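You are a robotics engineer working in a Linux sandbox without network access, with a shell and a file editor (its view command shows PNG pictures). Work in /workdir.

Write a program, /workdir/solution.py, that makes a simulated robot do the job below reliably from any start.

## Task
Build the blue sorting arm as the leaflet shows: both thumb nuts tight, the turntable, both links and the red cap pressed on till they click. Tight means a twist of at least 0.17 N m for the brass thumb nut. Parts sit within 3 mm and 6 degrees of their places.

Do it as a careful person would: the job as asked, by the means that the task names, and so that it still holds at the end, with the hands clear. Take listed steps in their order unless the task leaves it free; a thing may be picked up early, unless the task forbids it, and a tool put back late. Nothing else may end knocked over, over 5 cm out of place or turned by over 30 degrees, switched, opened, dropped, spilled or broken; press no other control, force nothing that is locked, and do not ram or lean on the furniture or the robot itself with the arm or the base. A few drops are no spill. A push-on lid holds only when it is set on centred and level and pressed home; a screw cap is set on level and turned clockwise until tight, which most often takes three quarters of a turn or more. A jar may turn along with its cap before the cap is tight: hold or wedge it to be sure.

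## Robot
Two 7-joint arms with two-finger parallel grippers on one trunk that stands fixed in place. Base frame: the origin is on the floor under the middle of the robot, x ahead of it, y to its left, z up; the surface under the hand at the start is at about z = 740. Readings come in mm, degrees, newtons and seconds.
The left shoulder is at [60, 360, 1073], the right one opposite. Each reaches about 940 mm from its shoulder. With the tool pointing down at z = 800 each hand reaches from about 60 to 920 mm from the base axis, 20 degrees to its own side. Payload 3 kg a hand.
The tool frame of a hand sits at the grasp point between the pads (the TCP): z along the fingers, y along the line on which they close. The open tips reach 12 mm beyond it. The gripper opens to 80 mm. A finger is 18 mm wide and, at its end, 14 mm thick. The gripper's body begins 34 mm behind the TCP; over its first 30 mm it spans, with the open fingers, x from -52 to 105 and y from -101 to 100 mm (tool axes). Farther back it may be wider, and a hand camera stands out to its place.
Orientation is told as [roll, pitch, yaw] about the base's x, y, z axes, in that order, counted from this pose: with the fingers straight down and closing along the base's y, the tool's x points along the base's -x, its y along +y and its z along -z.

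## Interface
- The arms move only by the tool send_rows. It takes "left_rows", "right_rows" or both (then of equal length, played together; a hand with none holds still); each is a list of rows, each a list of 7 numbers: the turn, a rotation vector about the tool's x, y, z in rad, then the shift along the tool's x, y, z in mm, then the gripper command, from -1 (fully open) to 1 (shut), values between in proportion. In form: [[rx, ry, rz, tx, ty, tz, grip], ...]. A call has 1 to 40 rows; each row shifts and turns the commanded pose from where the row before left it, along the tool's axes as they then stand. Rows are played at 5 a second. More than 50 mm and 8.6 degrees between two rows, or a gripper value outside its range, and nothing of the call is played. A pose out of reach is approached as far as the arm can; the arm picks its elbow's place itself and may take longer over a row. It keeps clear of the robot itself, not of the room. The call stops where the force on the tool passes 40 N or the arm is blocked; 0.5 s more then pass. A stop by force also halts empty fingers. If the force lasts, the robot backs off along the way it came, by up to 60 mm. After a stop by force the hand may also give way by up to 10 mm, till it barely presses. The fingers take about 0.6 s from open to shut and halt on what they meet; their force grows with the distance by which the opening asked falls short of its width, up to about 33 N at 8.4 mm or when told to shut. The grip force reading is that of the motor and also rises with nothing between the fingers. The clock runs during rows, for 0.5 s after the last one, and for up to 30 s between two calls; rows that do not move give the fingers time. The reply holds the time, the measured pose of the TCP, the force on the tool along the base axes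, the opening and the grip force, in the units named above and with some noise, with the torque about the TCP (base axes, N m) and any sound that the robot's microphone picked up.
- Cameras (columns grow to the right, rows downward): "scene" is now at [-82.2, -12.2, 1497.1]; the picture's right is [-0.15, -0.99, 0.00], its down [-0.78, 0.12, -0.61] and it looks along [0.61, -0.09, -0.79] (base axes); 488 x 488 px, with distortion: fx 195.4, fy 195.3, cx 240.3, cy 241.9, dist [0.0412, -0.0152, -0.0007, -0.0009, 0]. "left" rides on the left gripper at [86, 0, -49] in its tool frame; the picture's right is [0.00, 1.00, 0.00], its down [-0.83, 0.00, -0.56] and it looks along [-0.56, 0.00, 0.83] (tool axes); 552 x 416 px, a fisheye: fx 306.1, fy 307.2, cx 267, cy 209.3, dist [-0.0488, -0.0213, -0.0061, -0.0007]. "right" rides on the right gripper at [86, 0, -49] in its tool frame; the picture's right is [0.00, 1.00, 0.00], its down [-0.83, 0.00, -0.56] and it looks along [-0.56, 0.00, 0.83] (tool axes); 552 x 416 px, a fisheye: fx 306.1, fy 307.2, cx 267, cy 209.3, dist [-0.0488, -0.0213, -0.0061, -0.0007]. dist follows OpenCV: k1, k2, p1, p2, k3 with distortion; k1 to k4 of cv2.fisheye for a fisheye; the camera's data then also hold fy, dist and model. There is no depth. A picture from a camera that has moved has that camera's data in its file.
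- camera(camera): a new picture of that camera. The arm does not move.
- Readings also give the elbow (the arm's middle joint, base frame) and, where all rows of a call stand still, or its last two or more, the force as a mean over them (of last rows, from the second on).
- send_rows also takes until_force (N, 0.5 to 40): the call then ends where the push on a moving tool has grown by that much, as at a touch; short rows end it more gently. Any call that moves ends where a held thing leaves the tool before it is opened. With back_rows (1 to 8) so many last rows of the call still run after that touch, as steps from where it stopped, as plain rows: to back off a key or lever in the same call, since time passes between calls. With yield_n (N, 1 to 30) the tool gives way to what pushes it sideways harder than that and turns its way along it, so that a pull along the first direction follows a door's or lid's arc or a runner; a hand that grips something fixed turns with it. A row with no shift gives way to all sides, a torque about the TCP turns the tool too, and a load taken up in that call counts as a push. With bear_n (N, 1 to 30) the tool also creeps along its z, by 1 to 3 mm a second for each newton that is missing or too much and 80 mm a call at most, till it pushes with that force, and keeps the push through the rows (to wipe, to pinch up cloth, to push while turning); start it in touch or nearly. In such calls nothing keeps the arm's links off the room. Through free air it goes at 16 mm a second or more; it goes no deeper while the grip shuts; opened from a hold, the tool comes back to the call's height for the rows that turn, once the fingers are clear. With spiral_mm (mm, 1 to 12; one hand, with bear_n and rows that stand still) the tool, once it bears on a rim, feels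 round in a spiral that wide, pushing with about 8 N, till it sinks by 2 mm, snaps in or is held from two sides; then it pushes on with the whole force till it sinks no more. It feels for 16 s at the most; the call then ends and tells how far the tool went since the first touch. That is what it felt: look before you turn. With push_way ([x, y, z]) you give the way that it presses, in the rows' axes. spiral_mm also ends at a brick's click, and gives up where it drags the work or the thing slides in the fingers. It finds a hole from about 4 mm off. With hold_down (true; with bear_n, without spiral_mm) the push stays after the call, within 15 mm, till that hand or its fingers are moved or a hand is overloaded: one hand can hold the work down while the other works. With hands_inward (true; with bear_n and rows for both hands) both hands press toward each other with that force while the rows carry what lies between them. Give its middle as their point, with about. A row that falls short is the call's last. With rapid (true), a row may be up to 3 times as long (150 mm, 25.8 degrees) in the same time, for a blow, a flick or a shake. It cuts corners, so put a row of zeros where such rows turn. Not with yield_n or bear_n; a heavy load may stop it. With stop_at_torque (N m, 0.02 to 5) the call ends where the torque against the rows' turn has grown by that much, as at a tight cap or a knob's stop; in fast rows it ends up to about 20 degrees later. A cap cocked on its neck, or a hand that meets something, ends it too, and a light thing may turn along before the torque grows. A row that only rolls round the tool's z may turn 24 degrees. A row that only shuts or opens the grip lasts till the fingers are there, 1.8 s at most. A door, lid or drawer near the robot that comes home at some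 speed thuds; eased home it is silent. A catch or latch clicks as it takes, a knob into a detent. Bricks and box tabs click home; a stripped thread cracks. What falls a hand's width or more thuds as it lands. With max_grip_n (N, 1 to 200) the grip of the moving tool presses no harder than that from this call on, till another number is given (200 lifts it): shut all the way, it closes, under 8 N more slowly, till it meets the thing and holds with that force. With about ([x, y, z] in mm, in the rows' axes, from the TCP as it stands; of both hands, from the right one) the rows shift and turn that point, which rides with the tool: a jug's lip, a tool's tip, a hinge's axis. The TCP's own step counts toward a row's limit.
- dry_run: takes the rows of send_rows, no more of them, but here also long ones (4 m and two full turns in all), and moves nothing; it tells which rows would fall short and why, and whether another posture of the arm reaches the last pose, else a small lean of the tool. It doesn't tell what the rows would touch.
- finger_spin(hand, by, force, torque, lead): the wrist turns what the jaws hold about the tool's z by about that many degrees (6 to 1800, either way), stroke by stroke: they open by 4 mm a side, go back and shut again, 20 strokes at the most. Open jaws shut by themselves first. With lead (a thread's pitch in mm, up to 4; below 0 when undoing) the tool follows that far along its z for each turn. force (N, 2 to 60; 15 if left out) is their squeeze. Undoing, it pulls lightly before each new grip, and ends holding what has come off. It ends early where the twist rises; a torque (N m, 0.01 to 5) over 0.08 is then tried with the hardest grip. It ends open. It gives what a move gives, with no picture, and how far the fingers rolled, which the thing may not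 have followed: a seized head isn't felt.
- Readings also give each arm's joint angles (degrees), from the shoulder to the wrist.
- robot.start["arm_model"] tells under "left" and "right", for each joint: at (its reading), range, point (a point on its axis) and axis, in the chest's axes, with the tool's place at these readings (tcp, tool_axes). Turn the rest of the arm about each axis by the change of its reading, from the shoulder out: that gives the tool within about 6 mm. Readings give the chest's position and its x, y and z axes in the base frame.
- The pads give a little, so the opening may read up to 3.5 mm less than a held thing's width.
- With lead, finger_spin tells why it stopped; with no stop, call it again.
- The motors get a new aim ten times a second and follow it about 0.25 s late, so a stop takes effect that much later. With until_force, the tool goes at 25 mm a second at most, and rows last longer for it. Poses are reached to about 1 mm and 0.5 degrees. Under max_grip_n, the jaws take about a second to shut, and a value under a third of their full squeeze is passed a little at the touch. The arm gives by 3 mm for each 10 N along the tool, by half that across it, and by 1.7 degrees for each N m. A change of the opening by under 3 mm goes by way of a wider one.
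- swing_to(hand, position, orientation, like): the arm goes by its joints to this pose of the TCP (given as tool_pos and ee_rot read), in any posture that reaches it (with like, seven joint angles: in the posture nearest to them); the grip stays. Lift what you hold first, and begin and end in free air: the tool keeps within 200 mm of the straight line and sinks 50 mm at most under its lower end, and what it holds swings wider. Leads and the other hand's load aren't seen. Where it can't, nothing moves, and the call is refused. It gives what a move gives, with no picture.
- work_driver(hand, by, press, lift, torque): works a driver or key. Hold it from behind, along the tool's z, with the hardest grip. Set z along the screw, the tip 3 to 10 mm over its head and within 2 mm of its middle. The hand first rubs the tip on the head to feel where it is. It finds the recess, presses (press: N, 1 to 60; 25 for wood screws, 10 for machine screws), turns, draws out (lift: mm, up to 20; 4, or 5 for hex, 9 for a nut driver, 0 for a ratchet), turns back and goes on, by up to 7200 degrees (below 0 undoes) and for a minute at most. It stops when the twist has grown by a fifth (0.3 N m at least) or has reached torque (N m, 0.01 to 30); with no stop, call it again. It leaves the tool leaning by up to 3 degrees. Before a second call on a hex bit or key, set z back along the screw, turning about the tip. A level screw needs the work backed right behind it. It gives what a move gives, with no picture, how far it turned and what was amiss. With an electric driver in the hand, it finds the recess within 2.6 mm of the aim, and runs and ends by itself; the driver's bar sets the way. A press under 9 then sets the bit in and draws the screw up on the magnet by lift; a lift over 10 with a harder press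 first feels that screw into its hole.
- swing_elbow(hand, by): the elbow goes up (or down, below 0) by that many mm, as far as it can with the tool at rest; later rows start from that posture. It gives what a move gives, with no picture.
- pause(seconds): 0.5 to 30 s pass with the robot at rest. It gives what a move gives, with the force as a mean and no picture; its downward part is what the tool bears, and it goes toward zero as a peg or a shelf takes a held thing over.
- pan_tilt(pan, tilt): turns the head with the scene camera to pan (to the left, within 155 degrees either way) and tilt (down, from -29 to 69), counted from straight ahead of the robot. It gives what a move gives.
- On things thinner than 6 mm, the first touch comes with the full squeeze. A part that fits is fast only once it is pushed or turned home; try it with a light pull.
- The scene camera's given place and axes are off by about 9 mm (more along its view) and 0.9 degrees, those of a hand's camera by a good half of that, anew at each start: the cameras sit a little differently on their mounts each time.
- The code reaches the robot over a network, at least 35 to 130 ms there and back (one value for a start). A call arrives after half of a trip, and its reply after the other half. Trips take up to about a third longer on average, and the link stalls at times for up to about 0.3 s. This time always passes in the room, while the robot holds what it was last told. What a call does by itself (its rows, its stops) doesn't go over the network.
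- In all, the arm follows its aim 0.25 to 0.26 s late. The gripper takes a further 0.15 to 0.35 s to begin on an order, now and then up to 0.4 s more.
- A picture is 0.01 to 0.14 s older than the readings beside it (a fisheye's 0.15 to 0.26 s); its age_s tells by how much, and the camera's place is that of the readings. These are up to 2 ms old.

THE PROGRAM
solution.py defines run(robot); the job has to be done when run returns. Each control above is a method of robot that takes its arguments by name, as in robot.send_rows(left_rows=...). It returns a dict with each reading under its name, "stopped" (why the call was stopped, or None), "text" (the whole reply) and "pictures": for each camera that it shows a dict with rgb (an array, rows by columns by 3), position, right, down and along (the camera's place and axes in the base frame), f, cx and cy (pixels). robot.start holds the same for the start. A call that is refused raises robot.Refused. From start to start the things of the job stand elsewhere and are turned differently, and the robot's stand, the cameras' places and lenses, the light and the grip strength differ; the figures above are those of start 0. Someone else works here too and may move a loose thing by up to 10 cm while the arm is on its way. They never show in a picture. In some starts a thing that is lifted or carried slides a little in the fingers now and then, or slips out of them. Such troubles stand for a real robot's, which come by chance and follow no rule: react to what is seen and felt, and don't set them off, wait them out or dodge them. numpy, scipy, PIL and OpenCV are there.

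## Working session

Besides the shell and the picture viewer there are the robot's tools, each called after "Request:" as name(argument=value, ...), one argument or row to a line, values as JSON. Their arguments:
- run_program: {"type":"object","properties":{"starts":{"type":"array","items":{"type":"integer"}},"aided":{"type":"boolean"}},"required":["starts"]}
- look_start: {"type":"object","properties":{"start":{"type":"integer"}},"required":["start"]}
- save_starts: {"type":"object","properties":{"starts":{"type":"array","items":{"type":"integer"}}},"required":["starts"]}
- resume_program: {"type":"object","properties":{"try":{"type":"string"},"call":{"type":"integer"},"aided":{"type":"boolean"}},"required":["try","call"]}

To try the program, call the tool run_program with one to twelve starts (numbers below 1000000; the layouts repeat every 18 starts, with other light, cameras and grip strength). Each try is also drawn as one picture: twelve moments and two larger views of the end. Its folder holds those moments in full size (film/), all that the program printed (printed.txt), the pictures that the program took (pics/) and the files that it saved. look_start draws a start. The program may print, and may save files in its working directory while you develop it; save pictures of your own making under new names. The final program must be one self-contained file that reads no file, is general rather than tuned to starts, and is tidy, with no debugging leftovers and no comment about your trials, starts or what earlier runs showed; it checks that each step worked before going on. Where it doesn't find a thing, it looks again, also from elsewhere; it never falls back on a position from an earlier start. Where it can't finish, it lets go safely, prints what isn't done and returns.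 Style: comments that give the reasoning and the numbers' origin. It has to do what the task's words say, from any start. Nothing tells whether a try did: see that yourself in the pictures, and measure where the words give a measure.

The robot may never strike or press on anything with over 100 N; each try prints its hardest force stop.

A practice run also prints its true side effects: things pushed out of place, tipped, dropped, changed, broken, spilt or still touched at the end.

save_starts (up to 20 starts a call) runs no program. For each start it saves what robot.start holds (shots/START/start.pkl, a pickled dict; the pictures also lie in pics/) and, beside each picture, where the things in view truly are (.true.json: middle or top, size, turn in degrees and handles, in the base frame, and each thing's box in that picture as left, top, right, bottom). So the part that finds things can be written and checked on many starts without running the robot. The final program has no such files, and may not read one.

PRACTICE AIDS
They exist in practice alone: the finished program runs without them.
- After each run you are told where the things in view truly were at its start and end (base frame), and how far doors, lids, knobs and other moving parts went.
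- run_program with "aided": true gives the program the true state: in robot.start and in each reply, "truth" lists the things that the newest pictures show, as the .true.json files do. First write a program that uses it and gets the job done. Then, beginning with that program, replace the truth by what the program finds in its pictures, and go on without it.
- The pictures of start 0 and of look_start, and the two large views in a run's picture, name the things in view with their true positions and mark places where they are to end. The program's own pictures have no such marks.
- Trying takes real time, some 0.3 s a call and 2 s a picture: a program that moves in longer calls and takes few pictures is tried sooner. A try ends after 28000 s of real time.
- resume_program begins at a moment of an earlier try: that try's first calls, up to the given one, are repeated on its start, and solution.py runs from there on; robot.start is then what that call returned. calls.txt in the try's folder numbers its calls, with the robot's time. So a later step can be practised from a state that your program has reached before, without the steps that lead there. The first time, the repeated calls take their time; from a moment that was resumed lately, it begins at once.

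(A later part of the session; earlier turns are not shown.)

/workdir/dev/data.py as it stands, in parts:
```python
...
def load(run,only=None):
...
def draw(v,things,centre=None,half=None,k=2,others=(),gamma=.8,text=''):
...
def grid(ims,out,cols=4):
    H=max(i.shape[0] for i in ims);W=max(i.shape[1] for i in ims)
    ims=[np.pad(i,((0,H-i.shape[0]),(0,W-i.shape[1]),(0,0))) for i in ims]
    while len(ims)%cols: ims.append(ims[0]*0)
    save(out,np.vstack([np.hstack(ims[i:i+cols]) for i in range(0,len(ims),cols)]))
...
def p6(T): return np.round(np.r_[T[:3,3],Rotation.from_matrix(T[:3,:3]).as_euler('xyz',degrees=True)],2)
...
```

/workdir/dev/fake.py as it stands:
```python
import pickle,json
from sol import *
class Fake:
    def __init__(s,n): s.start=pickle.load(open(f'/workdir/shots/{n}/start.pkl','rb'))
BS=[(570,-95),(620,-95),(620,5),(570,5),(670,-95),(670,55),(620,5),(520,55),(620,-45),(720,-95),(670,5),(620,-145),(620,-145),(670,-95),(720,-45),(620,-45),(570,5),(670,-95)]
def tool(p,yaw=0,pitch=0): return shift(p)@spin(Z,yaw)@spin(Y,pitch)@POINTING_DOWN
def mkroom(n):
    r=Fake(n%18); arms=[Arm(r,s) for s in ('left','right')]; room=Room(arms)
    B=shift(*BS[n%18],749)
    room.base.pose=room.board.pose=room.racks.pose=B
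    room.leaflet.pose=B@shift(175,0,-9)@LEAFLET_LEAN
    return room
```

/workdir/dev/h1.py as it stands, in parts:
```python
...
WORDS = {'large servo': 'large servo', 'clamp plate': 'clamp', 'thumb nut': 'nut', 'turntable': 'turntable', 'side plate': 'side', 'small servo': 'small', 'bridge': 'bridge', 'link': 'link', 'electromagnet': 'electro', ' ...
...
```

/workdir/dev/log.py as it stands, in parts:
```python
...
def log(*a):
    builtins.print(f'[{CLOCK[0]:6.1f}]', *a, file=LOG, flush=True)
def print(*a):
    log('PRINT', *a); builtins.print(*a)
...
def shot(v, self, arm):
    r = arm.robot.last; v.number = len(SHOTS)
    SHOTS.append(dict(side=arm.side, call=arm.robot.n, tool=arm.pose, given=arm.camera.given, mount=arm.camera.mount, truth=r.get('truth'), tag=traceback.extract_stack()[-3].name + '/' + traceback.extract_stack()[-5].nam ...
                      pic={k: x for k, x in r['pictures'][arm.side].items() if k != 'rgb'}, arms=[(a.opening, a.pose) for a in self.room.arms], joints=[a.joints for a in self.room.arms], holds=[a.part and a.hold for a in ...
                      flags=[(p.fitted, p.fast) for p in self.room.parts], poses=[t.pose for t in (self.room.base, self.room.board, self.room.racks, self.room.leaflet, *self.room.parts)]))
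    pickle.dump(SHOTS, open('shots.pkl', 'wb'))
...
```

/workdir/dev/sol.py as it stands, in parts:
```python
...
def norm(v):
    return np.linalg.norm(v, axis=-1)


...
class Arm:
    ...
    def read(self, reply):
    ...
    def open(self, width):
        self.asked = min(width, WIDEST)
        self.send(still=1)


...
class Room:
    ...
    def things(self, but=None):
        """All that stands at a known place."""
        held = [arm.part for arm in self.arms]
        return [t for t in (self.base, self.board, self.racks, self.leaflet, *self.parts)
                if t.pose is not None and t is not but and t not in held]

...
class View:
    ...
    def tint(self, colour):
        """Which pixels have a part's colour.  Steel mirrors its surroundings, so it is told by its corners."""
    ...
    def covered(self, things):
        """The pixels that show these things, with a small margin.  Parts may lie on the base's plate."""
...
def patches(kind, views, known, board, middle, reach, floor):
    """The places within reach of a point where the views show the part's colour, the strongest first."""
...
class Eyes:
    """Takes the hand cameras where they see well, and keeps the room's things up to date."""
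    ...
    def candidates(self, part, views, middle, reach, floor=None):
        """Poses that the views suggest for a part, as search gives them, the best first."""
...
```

```bash
cd /workdir; sed -n '/DROP right side/,$p' runs/036_start56/log.txt | cut -c1-190 | sed 's/  */ /g' | head -60; echo; sed -n '/DROP left thumb/,$p' runs/036_start64/log.txt | cut -c1-190 | sed 's/  */ /g' | head -60
```

```text
[ 791.1] DROP right side plate row 6 of 11 at [643.7 85.3 903.8]
[ 793.7] #293 {} [627.2 3.4 919.6] F [ 0.3 0.8 -0.2] o 55.4 HEARD thud 
[ 796.9] PRINT right side plate: it slipped out of the fingers
[ 796.9] == right side plate #295
[ 796.9] find [('right side plate', array([626.9, 2.8, 904.3]))]
[ 808.9] swing left True [ 16. 37. 27. 96. 9. 45. -109.] 
[ 810.6] swing left True [ 23. 25. 19. 115. 47. 27. -106.] 
[ 812.3] swing left True [ 29. 12. 11. 134. 86. 10. -104.] 
[ 848.9] measure v64 right side plate True 0.83 [651.7 117.7 751.4 77.8 -0.4 -0.5] err [ 0.4 -0.4 0.5] tilt 78/78 yaw -0/0
[ 856.6] measure v66 right side plate True 0.78 [651.2 117.3 751.7 76.2 -0.4 -0.1] err [ 0.1 -0.6 1.6] tilt 76/78 yaw -0/0
[ 856.6] PUSH right side plate left tilt 28 tool [673.9 39.5 783.3] move [-16. 27.7 0. ]
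[ 889.5] == right side plate #330
[ 889.5] find [('right side plate', array([632.5, 120.4, 758.9]))]
[ 895.9] swing left True [ 17. 16. 1. 124. -0. 40. 38.] 
[ 933.8] measure v72 right side plate True 0.81 [650. 120.4 751.6 78.4 -0. -0.4] err [-0.1 0.2 0.4] tilt 78/78 yaw -0/0
[ 939.1] measure v74 right side plate True 0.58 [649.9 119.3 751.1 78.6 -0.3 -0.3] err [-0.3 -0.9 -0.2] tilt 79/78 yaw -0/0
[ 939.1] PUSH right side plate left tilt 28 tool [603.3 89.6 774.7] move [24. 0. 0.]
[ 960.8] == right side plate #362
[ 960.8] find [('right side plate', array([676.6, 90.8, 757.4]))]
[ 996.0] measure v80 right side plate True 0.82 [651.8 121. 751.6 78.6 0.2 0.5] err [0.1 0.8 0.2] tilt 79/79 yaw 1/0
[1003.1] measure v82 right side plate True 0.85 [652. 119.6 751. 77.9 0.4 0.9] err [ 0.5 -0.5 0. ] tilt 78/79 yaw 1/0
[1003.1] PUSH right side plate right tilt 28 tool [606.4 88.2 774.6] move [32. 0. 0.]
[1026.0] #391 {'until_force': 6} [642. 89.1 776.4] F [-0.1 0.2 0.8] o 0.1 stopped in row 12 (right hand): touch 
[1029.7] == right side plate #393
[1029.7] find [('right side plate', array([688.1, 92.4, 758.9]))]
[1078.0] measure v88 right side plate True 0.79 [661.2 121.1 751. 77.7 0.5 2.8] err [0.6 0.1 0.1] tilt 78/79 yaw 3/0
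[1085.2] measure v90 right side plate True 0.81 [661.1 121.1 751.4 78.5 0.7 2.6] err [ 0.5 -0.1 0.1] tilt 79/79 yaw 3/0
[1085.2] PUSH right side plate left tilt 28 tool [616.3 89.6 774.8] move [16. 0. 0.]
[1109.6] == right side plate #425
[1109.6] find [('right side plate', array([682.7, 91.8, 757.4]))]
[1151.9] measure v96 right side plate True 0.87 [661.2 121.2 752.3 79.1 0.5 2.9] err [-0.3 0. 0.7] tilt 79/79 yaw 3/0
[1157.9] measure v98 right side plate True 0.86 [661.3 121.1 752.1 78.8 0.4 2.8] err [-0.3 -0.1 0.7] tilt 79/79 yaw 3/0
[1157.9] PUSH right side plate left tilt 28 tool [616.5 91.5 775.6] move [16. 0. 0.]
[1184.6] == right side plate #456
[1184.6] find [('right side plate', array([683.2, 91.7, 757.6]))]
[1230.0] measure v104 right side plate True 0.81 [661.6 121. 752.5 78.2 0.8 2.7] err [-0. -0.1 1.3] tilt 78/79 yaw 3/0
[1236.1] measure v106 right side plate True 0.81 [661.6 121.2 751.8 77.2 0.7 2.6] err [-0.1 0.2 1.2] tilt 77/79 yaw 3/0
[1236.1] PUSH right side plate left tilt 20 tool [703.9 62. 773.2] move [-12. 20.8 0. ]
[1255.2] == right side plate #485
[1255.2] find [('right side plate', array([649. , 117.2, 758.6]))]
[1302.3] measure v112 right side plate True 0.79 [660.5 126.1 751.8 79.8 -0.1 0. ] err [ 0.5 -0.2 0.9] tilt 80/80 yaw 0/0
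[1308.3] measure v114 right side plate True 0.77 [660.4 126.3 751.6 79.8 0.2 -0. ] err [ 0.4 -0. 0.7] tilt 80/80 yaw -0/0
[1308.3] PUSH right side plate left tilt 28 tool [709.4 88.9 768.8] move [-12. 20.8 0. ]
[1326.9] == right side plate #514
[1326.9] find [('right side plate', array([646.2, 121.5, 756.3]))]
[1371.2] measure v120 right side plate True 0.77 [660.5 126.3 752. 79.7 -0.4 0.2] err [0.6 0.1 1.1] tilt 80/80 yaw 0/0
[1377.6] measure v122 right side plate True 0.78 [660.4 126.4 751.9 79.8 -0.2 0.1] err [0.5 0.1 0.9] tilt 80/80 yaw 0/0
[1377.6] PUSH right side plate left tilt 28 tool [622.7 145.6 769. ] move [ 20.8 -12. 0. ]
[1386.9] shown left link 0.44 490
[1397.9] == right side plate #543
[1397.9] find [('right side plate', array([684.5, 84. , 757.4]))]
[1441.9] measure v128 right side plate True 0.85 [660.7 125.4 752.3 79.8 -0.3 0.3] err [ 0.8 -0.9 1.4] tilt 80/80 yaw 0/0
[1448.9] measure v130 right side plate True 0.86 [660.5 126.1 751.6 80.3 -0.2 0.1] err [ 0.5 -0.2 0.4] tilt 80/80 yaw 0/0
[1448.9] PUSH right side plate left tilt 28 tool [608.6 109.7 768.7] move [ 20.8 -12. 0. ]
[1465.2] #570 {'until_force': 6} [620.6 102.1 768.4] F [-0.3 -0.3 0.1] o 0.0 stopped in row 5 (left hand): touch 
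[1466.7] #571 {'until_force': 6} [628.3 98.5 769.4] F [-0.1 -0.1 0.7] o 0.0 stopped in row 4 (left hand): touch 
[1467.8] #572 {'until_force': 6} [630.2 97.7 769.6] F [-0.3 0.7 -0.1] o 0.0 stopped in row 3 (left hand): touch 
[1472.5] == right side plate #575
[1472.5] find [('right side plate', array([684.9, 84.4, 757.6]))]
[1520.5] measure v136 right side plate True 0.84 [668.4 124.2 752. 80.2 1.2 5.5] err [ 0.3 0. -0.1] tilt 80/80 yaw 5/0

[ 327.1] DROP left thumb nut row 13 of 15 at [651.5 68.8 838.9]
[ 334.3] PRINT left thumb nut: it slipped out of the fingers
[ 334.3] == left thumb nut #191
[ 334.3] find [('left thumb nut', array([668.5, 59.2, 844.3]))]
[ 383.1] measure v42 left thumb nut True 0.72 [ 718. 112.6 748. -0. 1.4 -110.5] err [-0.1 0.4 -0.9] tilt 1/0 yaw -110/201
[ 390.1] measure v44 left thumb nut True 0.76 [ 718.1 112.5 747.8 0. 0.8 -108.4] err [ 0.1 0.4 -1.1] tilt 1/0 yaw -108/201
[ 390.1] PUSH left thumb nut left tilt 28 tool [750.6 99.6 773.9] move [-13.9 8. 0. ]
[ 421.5] == left thumb nut #222
[ 421.5] find [('left thumb nut', array([701.1, 121.6, 756.8]))]
[ 465.3] measure v50 left thumb nut True 0.87 [ 712.4 115.5 748.5 -0. 0. -179.5] err [-0.6 0.5 -0.4] tilt 0/0 yaw -180/200
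[ 471.9] measure v52 left thumb nut True 0.86 [712.3 115.3 748.5 0. 0. -34.7] err [-0.7 0.3 -0.4] tilt 0/0 yaw -35/200
[ 471.9] PUSH left thumb nut left tilt 20 tool [672.7 116.9 772.6] move [ 20.8 -12. 0. ]
[ 496.8] == left thumb nut #251
[ 496.8] find [('left thumb nut', array([735.8, 101.4, 756. ]))]
[ 542.7] measure v58 left thumb nut True 0.91 [ 712.8 115.6 748.5 0. 0. -158.6] err [-0.2 0.6 -0.4] tilt 0/0 yaw -159/201
[ 551.7] measure v60 left thumb nut True 0.89 [ 712.8 115.4 748.5 0. 0. -105.5] err [-0.2 0.4 -0.4] tilt 0/0 yaw -106/201
[ 551.7] PUSH left thumb nut right tilt 20 tool [673.1 117.2 772.6] move [ 20.8 -12. 0. ]
[ 587.5] == left thumb nut #284
[ 587.5] find [('left thumb nut', array([737.6, 101.1, 756.4]))]
[ 633.8] measure v66 left thumb nut True 0.64 [714.5 115.6 747.2 -0. 1. 60.5] err [ 0.6 -0.3 -1.7] tilt 1/0 yaw 61/203
[ 645.0] measure v68 left thumb nut True 0.70 [713.7 116.1 747.9 0. 0.8 -93.2] err [-0.3 0. -1. ] tilt 1/0 yaw -93/203
[ 645.0] PUSH left thumb nut left tilt 28 tool [687.1 140.5 774. ] move [ 8. -13.9 0. ]
[ 667.0] swing left True [ 9. -3. -12. 138. -19. 32. 40.] 
[ 669.1] swing left True [ 34. 35. -18. 121. -34. -1. 97.] 
[ 677.9] #319 {'until_force': 6} [697.3 123.5 774.2] F [ 0.3 0.1 -0.2] o 0.1 stopped in row 8 (left hand): touch 
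[ 682.9] == left thumb nut #322
[ 682.9] find [('left thumb nut', array([723.8, 99.1, 755.1]))]
[ 728.6] measure v74 left thumb nut True 0.89 [713.8 115.5 748.5 0. 0. -96.8] err [-0.2 -0.5 -0.4] tilt 0/0 yaw -97/203
[ 735.5] measure v76 left thumb nut True 0.89 [ 713.8 115.6 748.5 -0. 0. -120.6] err [-0.2 -0.4 -0.4] tilt 0/0 yaw -121/203
[ 735.5] PUSH left thumb nut right tilt 28 tool [687.2 140.1 774.7] move [ 8. -13.9 0. ]
[ 771.7] == left thumb nut #355
[ 771.7] find [('left thumb nut', array([723.2, 98.2, 755. ]))]
[ 779.4] swing right True [ 19. 49. 19. 77. -18. 47. 11.] 
[ 781.5] swing right True [ 27. 50. 1. 73. 13. 43. -42.] 
[ 822.1] measure v82 left thumb nut True 0.69 [ 714.4 116.3 747.8 -0. 1.1 -103.4] err [ 0.3 0.2 -1.1] tilt 1/0 yaw -103/203
[ 830.0] measure v84 left thumb nut True 0.68 [714.3 116.2 747.9 -0. 1.1 -90.5] err [ 0.3 0. -1. ] tilt 1/0 yaw -90/203
[ 830.0] PUSH left thumb nut left tilt 20 tool [679.1 105.7 771.8] move [16. 0. 0.]
[ 863.6] == left thumb nut #390
[ 863.6] find [('left thumb nut', array([734.5, 115.5, 756.5]))]
[ 907.9] measure v90 left thumb nut True 0.87 [719.4 114.9 748.5 -0. 0. -79.8] err [-0.6 -0.1 -0.4] tilt 0/0 yaw -80/203
[ 914.0] measure v92 left thumb nut True 0.84 [ 719.4 114.8 748.5 -0. 0. -143.4] err [-0.6 -0.2 -0.4] tilt 0/0 yaw -143/203
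[ 914.0] PUSH left thumb nut left tilt 28 tool [744.6 88.3 774.7] move [-8. 13.9 0. ]
[ 935.4] == left thumb nut #419
[ 935.4] find [('left thumb nut', array([709.3, 131.6, 756. ]))]
[ 960.0] measure v98 left thumb nut True 0.72 [ 718.1 118.9 748.5 0. 0. -161.6] err [ 0.1 0.9 -0.4] tilt 0/0 yaw -162/201
[ 965.7] measure v100 left thumb nut True 0.72 [ 719.1 118. 748.1 0. 2.6 -167. ] err [ 0.8 -0. -0.8] tilt 3/0 yaw -167/201
[ 965.7] PUSH left thumb nut left tilt 28 tool [682. 132. 774.] move [16. 0. 0.]
[ 983.3] == left thumb nut #448
[ 983.3] find [('left thumb nut', array([738.1, 117.4, 756. ]))]
[1010.0] measure v106 left thumb nut True 0.86 [ 718.6 118.3 748.5 0. 0. -143.7] err [-0.4 0.3 -0.4] tilt 0/0 yaw -144/201
[1015.2] measure v108 left thumb nut True 0.84 [ 718.4 118.1 748.5 0. 0. -101.8] err [-0.6 0.1 -0.4] tilt 0/0 yaw -102/201
[1015.2] PUSH left thumb nut right tilt 20 tool [683.2 107.7 772.6] move [16. 0. 0.]
[1025.7] swing left True [ 8. -4. -13. 138. -12. 31. 12.] 
[1027.5] swing left True [-24. -40. 2. 154. 1. 66. -23.] 
[1053.5] == left thumb nut #486
[1053.5] find [('left thumb nut', array([738.9, 118.5, 757.1]))]
[1082.4] measure v114 left thumb nut True 0.81 [ 722.7 118.1 748.5 0. 0. -114.5] err [-0.3 0.1 -0.4] tilt 0/0 yaw -114/203
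[1090.3] measure v116 left thumb nut True 0.82 [ 722.7 118.1 748.5 0. 0. -122.8] err [-0.3 0.1 -0.4] tilt 0/0 yaw -123/203
[1090.3] PUSH left thumb nut right tilt 28 tool [686.2 132.2 774.7] move [16. 0. 0.]
[1113.2] == left thumb nut #517
```

```bash
cd /workdir; ls runs/036_start54/pics | head -5; ls runs/036_start54 runs/036_start54/film; cat dev/sheet.py; cat dev/data.py; cat dev/k1.py; for n in 58 59 29 26; do echo; grep -A8 "DROP" runs/036_start$n/log.txt | tail -9 | cut -c1-190 | sed 's/  */ /g'; done
```

```text
000_left.json
000_left.png
000_right.json
000_right.png
000_scene.json
runs/036_start54:
calls.txt
film
film.png
log.txt
pics
printed.txt
shots.pkl
solution.py

runs/036_start54/film:
00_0s.png
01_27s.png
02_54s.png
03_103s.png
04_132s.png
05_168s.png
06_251s.png
07_314s.png
08_394s.png
09_506s.png
10_650s.png
11_793s.png
import sys,glob
from cam import *
def sheet(fs,out,cols=3,k=1,crop=None):
    ims=[]
    for f in fs:
        im=cv2.imread(f)[:,:,::-1]
        if crop: im=im[crop[1]:crop[3],crop[0]:crop[2]]
        im=cv2.resize(im,None,fx=k,fy=k,interpolation=cv2.INTER_CUBIC).copy()
        cv2.putText(im,f.split('/')[-1][:-4],(3,14),0,0.5,(255,255,0),1)
        ims.append(im)
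    H=max(i.shape[0] for i in ims);W=max(i.shape[1] for i in ims)
    ims=[np.pad(i,((0,H-i.shape[0]),(0,W-i.shape[1]),(0,0))) for i in ims]
    while len(ims)%cols: ims.append(ims[0]*0)
    save(out,np.vstack([np.hstack(ims[i:i+cols]) for i in range(0,len(ims),cols)]))
"""offline access to logged views"""
import pickle,glob,time
from fake import *
def save(name,rgb,k=1):
    if k!=1: rgb=cv2.resize(rgb,None,fx=k,fy=k,interpolation=cv2.INTER_CUBIC)
    cv2.imwrite(name,np.ascontiguousarray(np.clip(rgb,0,255).astype(np.uint8)[:,:,::-1]))
def load(run,only=None):
    d=glob.glob(f'/workdir/runs/{run}')[0]; S=pickle.load(open(d+'/shots.pkl','rb'))
    fs=[f for f in sorted(glob.glob(d+'/pics/*.png'),key=lambda f:int(f.split('/')[-1].split('_')[0])) if '/000_' not in f and 'scene' not in f]
    cams={}; V=[]
    for i,(s,f) in enumerate(zip(S,fs)):
        assert s['side'] in f.split('/')[-1]
        if only is not None and i not in only: V.append(None); continue
        rgb=cv2.imread(f)[:,:,::-1].copy()
        if s['side'] not in cams:
            c=cams[s['side']]=Camera(dict(s['pic'],rgb=rgb),s['tool']); c.given=s['given']; c.mount=s['mount']
        hands=[Thing(hand_shape(round(o),side==s['side']),p) for side,(o,p) in zip(('left','right'),s['arms'])]
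        v=View(rgb,cams[s['side']],s['tool'],hands); v.rgb=rgb; v.tag=s['tag']; v.side=s['side']; v.truth=s['truth']; v.number=i; v.poses=s['poses']; v.shot=s
        V.append(v)
    return V
def truths(V):
    T={}
    for v in V:
        for t in v.truth or []:
            if not any(n==t['name'] and norm(np.array(c)-t['centre'])<5 for n,c in T): T[(t['name'],tuple(t['centre']))]=t
    return list(T.values())
def draw(v,things,centre=None,half=None,k=2,others=(),gamma=.8,text=''):
    if centre is None: A=np.array([[k,0,0],[0,k,0.]]); size=(int(552*k),int(416*k))
    else:
        c=v.project(np.array(centre,float)); A=np.array([[k,0,k*(half-c[0])],[0,k,k*(half-c[1])]]); size=(int(2*half*k),)*2
    im=cv2.warpAffine(v.rgb,A,size,flags=cv2.INTER_CUBIC); im=(255*(im/255.)**gamma).astype(np.uint8)
    for t in things:
        if t.pose is None: continue
        px=v.trace(t,[o for o in [*things,*others] if o is not t and o.pose is not None])[1]
        for p in px@A[:,:2].T+A[:,2]: cv2.circle(im,(int(round(p[0])),int(round(p[1]))),1,(255,255,0),-1)
    cv2.putText(im,f'{v.number} {text}',(3,14),0,.5,(255,0,0),1)
    return im
def grid(ims,out,cols=4):
    H=max(i.shape[0] for i in ims);W=max(i.shape[1] for i in ims)
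    ims=[np.pad(i,((0,H-i.shape[0]),(0,W-i.shape[1]),(0,0))) for i in ims]
    while len(ims)%cols: ims.append(ims[0]*0)
    save(out,np.vstack([np.hstack(ims[i:i+cols]) for i in range(0,len(ims),cols)]))
RUNS=['016_start19']+[f'017_start{n}' for n in (36,38,40,41,43,46,47,48,52,53)]
def startof(run): return int(run.split('start')[1])
def p6(T): return np.round(np.r_[T[:3,3],Rotation.from_matrix(T[:3,:3]).as_euler('xyz',degrees=True)],2)
np.set_printoptions(suppress=True,linewidth=200,precision=2)
def calibrated(run,fixed=False):
    V=load(run); B=shift(*BS[startof(run)%18],749)
    base=Thing(BASE,B.copy()); vs=[v for v in V if v.tag in('calib','first','over')]
    cams=list({id(v.camera):v.camera for v in vs}.values())
    fit([base],vs,[],(.01,.01,.01,.01,.01,.01) if fixed else (10,10,.3,.1,.1,3),(24,18,14,10,8,6,4,3,2,2,2),cameras=cams)
    return V,base,B
"""replay Eyes.measure offline on logged pictures: python3 k1.py RUNPATTERN NAME"""
import sys,re; sys.path.insert(0,'/workdir/dev')
from data import *
from h1 import WORDS
class NoMore(Exception): pass
def replays(pattern,word):
    for d in sorted(glob.glob('/workdir/runs/'+pattern)):
        SS=pickle.load(open(d+'/shots.pkl','rb')); idx=[]
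        for l in open(d+'/log.txt'):
            m=re.search(r'measure v(\d+) (.*?) (True|False)',l)
            if m and word in m[2]: idx.append((int(m[1]),m[2]))
        V=load(d.split('/')[-1],[k for i,_ in idx for k in (i-1,i)])
        for i,name in idx:
            views=V[i-1:i+1]; room=Room([])
            for t,p in zip((room.base,room.board,room.racks,room.leaflet,*room.parts),views[1].poses): t.pose=p
            for p,f in zip(room.parts,views[1].shot.get('flags') or []): p.fitted,p.fast=f
            for w in views: w.camera.mount=w.shot['mount']
            part=next(p for p in room.parts if p.name==name)
            if part.pose is None: continue
            e=Eyes.__new__(Eyes); e.room=room; e.extra=0
            def close_views(*a,e=e,views=views,**k):
                if len(a)>4: e.extra+=1; return a[4]+[a[4][0]]
                return views
            e.close_views=close_views
            yield d[-11:],i,e,part,views
if __name__=='__main__':
    import sol; ims=[]
    for d,i,e,part,views in replays(sys.argv[1],sys.argv[2]):
        t0=time.time(); ok=e.measure(part)
        if not ok: print(d,i,'NOT FOUND'); continue
        known=e.room.things(part); ts=[t for t in views[1].truth or [] if WORDS[part.kind.name] in t['name']]
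        t=min(ts,key=lambda t:norm(part.middle-t['centre'])) if ts else None
        print(d,i,'%.2f'%agreement(part,views,known)[0],t and (part.middle-t['centre']).round(1),'tilt %.0f'%angle(part.pose[:3,2],Z),t and t['tilt'],part.kind is CAP and np.round(hole_votes(part.pose,views,known),2),'extra' if e.extra else '','%.1f'%(time.time()-t0),flush=True)
        if part.kind is CAP and 30<angle(part.pose[:3,2],Z)<150:
            for v in views:
                im=draw(v,[],part.middle,22,4,text=d[-2:]); c=(v.project(part.pose[:3,3])-v.project(part.middle)+22)*4; cv2.circle(im,tuple(int(x) for x in c),3,(0,255,0),1); ims.append(im)
    if ims: grid(ims,'/workdir/v/a.png',8)

[1138.3] DROP left small servo row 10 of 12 at [669.7 -52.9 900.4]
[1144.3] PRINT left small servo: it slipped out of the fingers
[1144.3] == left small servo #543
[1144.3] find [('left small servo', array([669.2, -60.9, 903.1]))]
[1198.3] measure v96 left small servo False 0.35 None 
[1208.4] measure v98 left small servo False 0.40 None 
[1215.0] measure v100 left small servo False 0.32 None 
[1258.0] measure v106 left small servo False 0.27 None 
[1271.8] measure v108 left small servo False 0.28 None 

[1252.0] DROP right link row 10 of 13 at [669.3 -28.8 908. ]
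[1255.5] #576 {} [668. -28.7 897. ] F [-0.3 -0.4 -0.6] o 13.7 HEARD thud 
[1258.4] PRINT right link: it slipped out of the fingers
[1258.4] == right link #578
[1258.4] find [('right link', array([667.5, -28.5, 879.4]))]
[1291.3] measure v103 right link False 0.42 None 
[1298.2] measure v105 right link False 0.41 None 
[1306.7] measure v107 right link False 0.38 None 
[1325.1] swing left True [ 1. -2. -8. 114. 7. 76. -8.] 

[1456.5] DROP forearm row 10 of 14 at [ 572.2 -175.7 956.5]
[1460.0] #749 {} [ 575.3 -143.4 941.3] F [-0.5 0.1 0.5] o 35.7 HEARD thud 
[1462.9] PRINT forearm: it slipped out of the fingers
[1462.9] == forearm #751
[1462.9] find [('forearm', array([ 561.5, -143.8, 936.8]))]
[1476.0] shown right thumb nut 0.55 472
[1511.8] measure v140 forearm False 0.34 None 
[1518.2] measure v142 forearm False 0.18 None 
[1549.5] swing right True [ 16. 29. 0. 97. -0. 55. -84.] 

[1454.1] DROP wooden head row 4 of 10 at [440.9 -15.2 912. ]
[1456.3] #716 {} [472.8 -30.7 925.9] F [-0.6 0.2 0.5] o 33.2 HEARD thud, thud 
[1459.2] PRINT wooden head: it slipped out of the fingers
[1459.2] == wooden head #718
[1459.2] find [('wooden head', array([472.8, -30.2, 912.3]))]
[1485.0] PRINT wooden head: it is not to be seen
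[1485.0] == wooden head #741
[1485.0] find [('wooden head', array([472.8, -30.2, 912.3]))]
[1512.3] PRINT wooden head: it is not to be seen
```

```bash
cd /workdir/dev; export OMP_NUM_THREADS=1 OPENBLAS_NUM_THREADS=1; cat > d1.py <<'E'
from data import *
import re
ims=[]
for n,c in ((54,(449,92,757)),(58,(667,-38,826)),(59,(669,-22,790)),(29,(617,-223,812)),(56,(660,96,757)),(64,(718,113,756))):
    d=f'036_start{n}'; SS=pickle.load(open(f'/workdir/runs/{d}/shots.pkl','rb'))
    L=open(f'/workdir/runs/{d}/log.txt').read(); call=int(re.findall(r'DROP.*?== [a-z ]+#(\d+)',L,re.S)[-1])
    idx=[i for i,s in enumerate(SS) if s['call']>call][:3]; print(n,idx)
    V=load(d,idx)
    for i in idx: ims.append(draw(V[i],[],c,110,1.5,text=str(n)))
grid(ims,'/workdir/v/a.png',6)
E
python3 d1.py
```

```text
54 [22, 23, 24]
58 [92, 93, 94]
59 [99, 100, 101]
29 [136, 137, 138]
56 [60, 61, 62]
64 [38, 39, 40]
```

View /workdir/v/a.png

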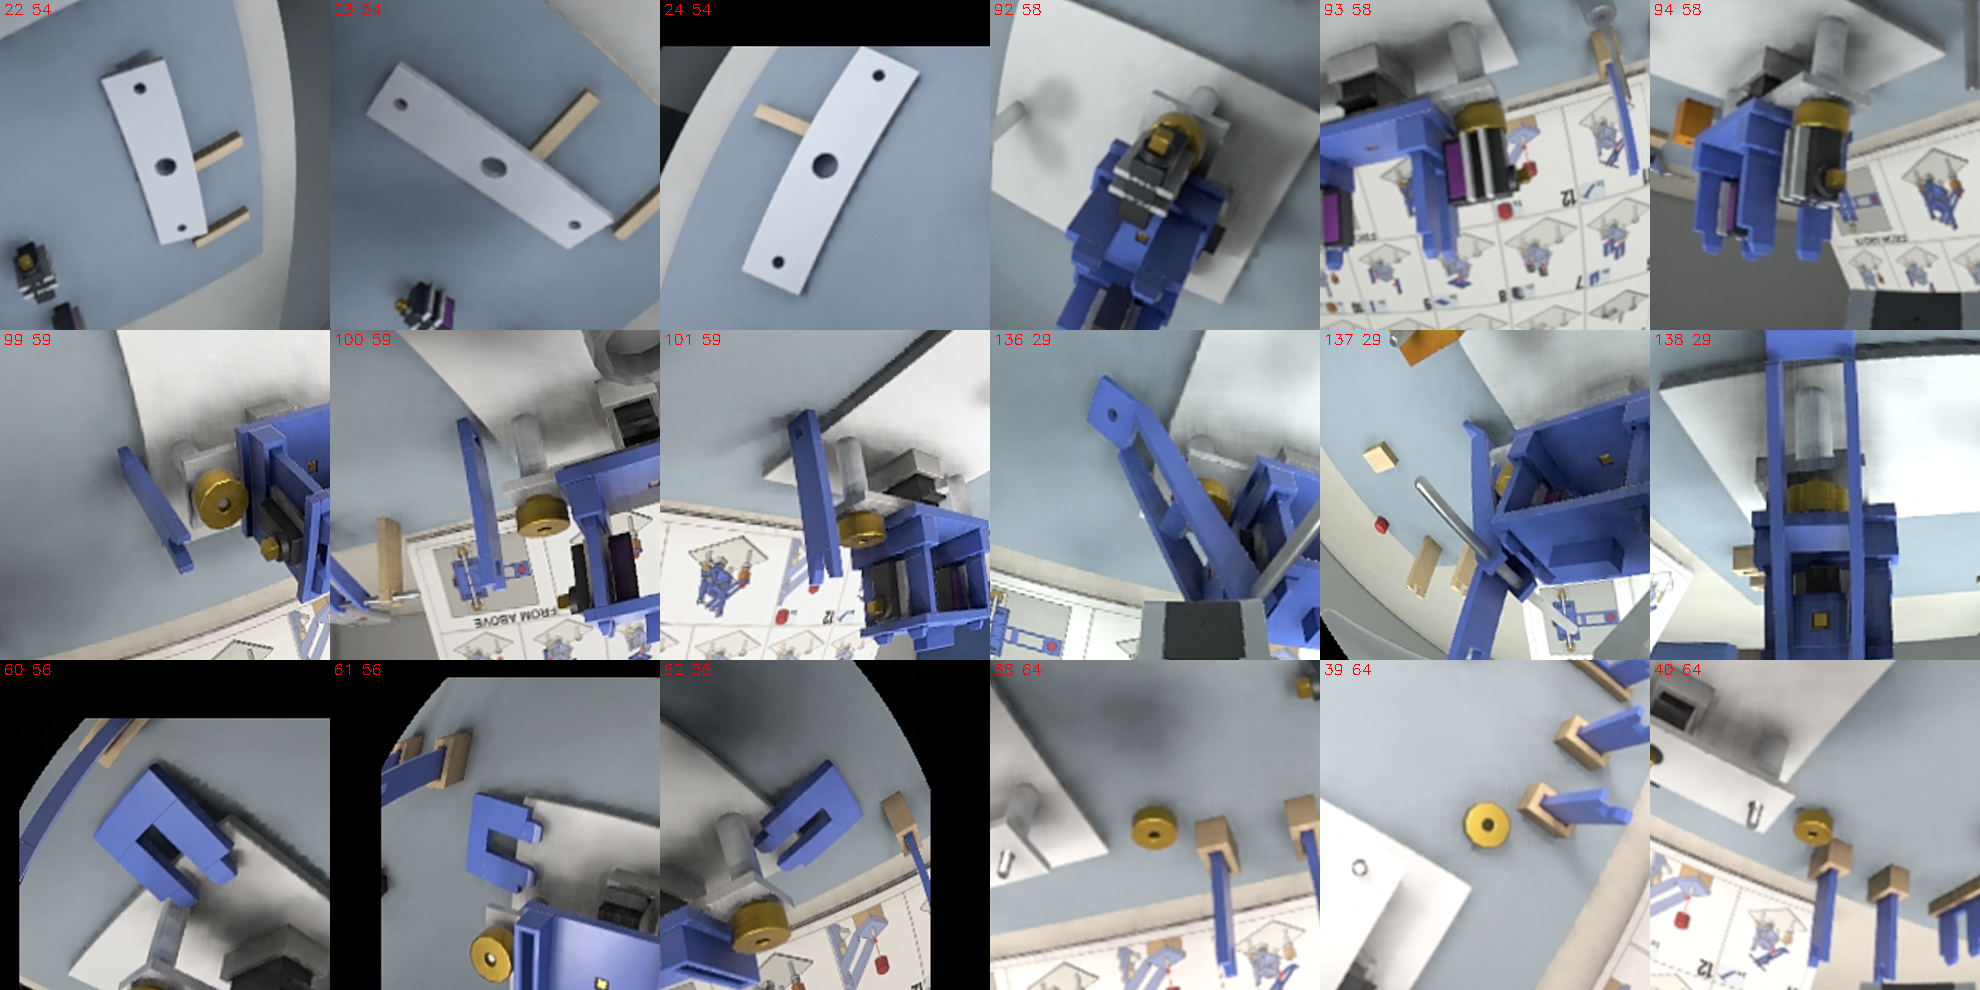

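```bash
cd /workdir/dev; export OMP_NUM_THREADS=1 OPENBLAS_NUM_THREADS=1; cat > d2.py <<'E'
"""cases: the three views after each drop"""
from data import *
import re
from h1 import WORDS
def cases(pattern):
    for d in sorted(glob.glob('/workdir/runs/'+pattern)):
        SS=pickle.load(open(d+'/shots.pkl','rb')); L=open(d+'/log.txt').read()
        for m in re.finditer(r'PRINT ([a-z ]+): it slipped out[^\n]*\n[^\n]*== [a-z ]+#(\d+)\n[^\n]*find \[\(\'([a-z ]+)\', array\(\[([^\]]*)\]',L):
            idx=[i for i,s in enumerate(SS) if s['call']>int(m[2])][:3]
            yield d.split('/')[-1],m[3],idx,np.array([float(x) for x in m[4].split(',')])
def case(d,name,idx):
    V=load(d,idx); views=[V[i] for i in idx]; room=Room([])
    for t,p in zip((room.base,room.board,room.racks,room.leaflet,*room.parts),views[-1].poses): t.pose=p
    for p,f in zip(room.parts,views[-1].shot.get('flags') or []): p.fitted,p.fast=f
    for w in views: w.camera.mount=w.shot['mount']
    part=next(p for p in room.parts if p.name==name)
    e=Eyes.__new__(Eyes); e.room=room
    others=[p for p in room.parts if p.kind is part.kind and p is not part and p.pose is not None]
    SS=pickle.load(open('/workdir/runs/'+d+'/shots.pkl','rb'))
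    ts=[t for s in SS[idx[0]:idx[0]+8] for t in s['truth'] or [] if WORDS[part.kind.name] in t['name'] and all(norm(o.middle-t['centre'])>8 for o in others)]
    return e,room,part,views,ts[0] if ts else None
if __name__=='__main__':
    C=[c for p in ('020_*','028_*','033_*','036_*') for c in cases(p)]
    for c in C: print(c)
    d,name,idx,last=next(c for c in C if c[0]=='036_start54')
    e,room,part,views,t=case(d,name,idx); print(t)
    known=room.things(part); spot=np.r_[last[:2],760]
    print(patches(part.kind,views,known,room.board.pose,spot,200,749))
    ims=[]
    for v in views:
        im=v.rgb.copy(); im[v.tint('white')]=(255,0,0); im[v.covered(known)]//=2; ims+= [im]
    grid(ims,'/workdir/v/a.png',3)
    for f in e.candidates(part,views,spot,200): print(f[:2],f[2] is not None and p6(f[2]))
E
python3 d2.py
```

```text
('028_start23', 'right thumb nut', [41, 42, 43], array([731.6, 411.4, 773.2]))
('028_start23', 'right thumb nut', [49, 50, 51], array([731.7, 411.6, 793. ]))
('028_start23', 'right side plate', [72, 73, 74], array([685.4,  94.3, 903.5]))
('028_start23', 'right small servo', [96, 97, 98], array([650. , 267.3, 807.3]))
('028_start23', 'forearm', [192, 193, 194], array([ 701. , -179.4,  826. ]))
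('028_start30', 'wooden head', [118, 119, 120], array([ 533.1, -287.4,  887.6]))
('028_start33', 'electromagnet', [98, 99, 100], array([455. ,  -5.4, 825.7]))
('028_start34', 'electromagnet', [168, 169, 170], array([429. ,   7.8, 858.1]))
('028_start35', 'left thumb nut', [28, 29, 30], array([510.1, -87.1, 789.8]))
('033_start63', 'large servo', [18, 19, 20], array([688.7, -46.9, 850.6]))
('033_start63', 'left side plate', [72, 73, 74], array([727.7, -21.8, 905.5]))
('036_start26', 'right thumb nut', [39, 40, 41], array([ 448.8, -200.6, 1052.4]))
('036_start26', 'right small servo', [82, 83, 84], array([611.9,  24.5, 903. ]))
('036_start26', 'bridge', [102, 103, 104], array([ 581.2, -122.9,  884.3]))
('036_start26', 'wooden head', [136, 137, 138], array([472.8, -30.2, 912.3]))
('036_start29', 'left small servo', [72, 73, 74], array([ 618.2, -109.6,  903.1]))
('036_start29', 'right link', [102, 103, 104], array([ 658.5, -118.9,  948.6]))
('036_start29', 'forearm', [136, 137, 138], array([ 561.5, -143.8,  936.8]))
('036_start54', 'clamp plate', [22, 23, 24], array([486.2,  32.6, 821.6]))
('036_start55', 'right thumb nut', [37, 38, 39], array([ 618.7, -151.4,  841.8]))
('036_start55', 'right side plate', [68, 69, 70], array([628.6, -87.6, 901.4]))
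('036_start55', 'left side plate', [82, 83, 84], array([617.4, -64.6, 873.9]))
('036_start55', 'right link', [112, 113, 114], array([ 618.7, -179.4,  928.3]))
('036_start56', 'left thumb nut', [28, 29, 30], array([619.4,  61.8, 842.2]))
('036_start56', 'right side plate', [60, 61, 62], array([626.9,   2.8, 904.3]))
('036_start57', 'right thumb nut', [30, 31, 32], array([504.4, -25.4, 842.7]))
('036_start57', 'left side plate', [68, 69, 70], array([568.7,  37.7, 873.9]))
('036_start58', 'large servo', [20, 21, 22], array([659.5, -82.4, 849.4]))
('036_start58', 'turntable', [60, 61, 62], array([ 561.6, -239.5,  839.3]))
('036_start58', 'left small servo', [92, 93, 94], array([669.2, -60.9, 903.1]))
('036_start59', 'turntable', [50, 51, 52], array([660.1,  45.2, 839.9]))
('036_start59', 'right link', [99, 100, 101], array([667.5, -28.5, 879.4]))
('036_start61', 'left thumb nut', [43, 44, 45], array([489.5, 106.2, 841.6]))
('036_start61', 'left small servo', [85, 86, 87], array([512. , 124.6, 889.8]))
('036_start61', 'electromagnet', [127, 128, 129], array([407.2,  55.2, 904.8]))
('036_start64', 'clamp plate', [24, 25, 26], array([611.4,  92. , 826.4]))
('036_start64', 'left thumb nut', [38, 39, 40], array([668.5,  59.2, 844.3]))
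('036_start67', 'large servo', [16, 17, 18], array([680.4, -96.3, 818.7]))
('036_start67', 'electromagnet', [116, 117, 118], array([528.5, -88.6, 850.2]))
('036_start68', 'left thumb nut', [33, 34, 35], array([621.7,  77.5, 843.9]))
{'name': 'white clamp plate', 'centre': [449.0, 92.0, 757.0], 'size': [136.0, 36.0, 5.0], 'yaw': -89.0, 'tilt': 17, 'foot_top_z': [749.0, 765.0]}
[array([498.2, -63.4, 758. ]), array([ 518.2, -103.4,  758. ]), array([350.2, 104.6, 758. ]), array([ 350.2, -167.4,  758. ]), array([350.2, 152.6, 758. ]), array([350.2, 228.6, 758. ]), array([ 354.2, -107.4,  758. ])]
(np.float64(135.4249198964494), np.float64(0.5203957628505916)) [ 370.8    70.69  767.53 -172.97  -88.29  173.05]
(np.float64(110.89166601283098), np.float64(0.5442836966984816)) [ 365.63  128.36  772.28  -10.96  -88.49 -169.03]
(np.float64(62.57711336254496), np.float64(0.7191746049897889)) [ 507.19 -149.02  751.94    2.33   12.67   87.74]
(np.float64(43.573710633034466), np.float64(0.4970596279984313)) [328.47 194.97 757.81   0.55 -79.76  -0.5 ]
(np.float64(25.990733581757297), np.float64(0.5106114983539433)) [ 365.11 -165.91  764.15 -150.03  -76.63  155.94]
(np.float64(12.864828780527484), np.float64(0.48140716562187)) [ 361.26 -152.41  759.26  174.27  -76.86 -175.59]
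(np.float64(-113.53439831825634), np.float64(0.39617106700310933)) [521.51 -23.04 778.85 179.88 -71.43 -89.77]
(-inf, 0) False
```

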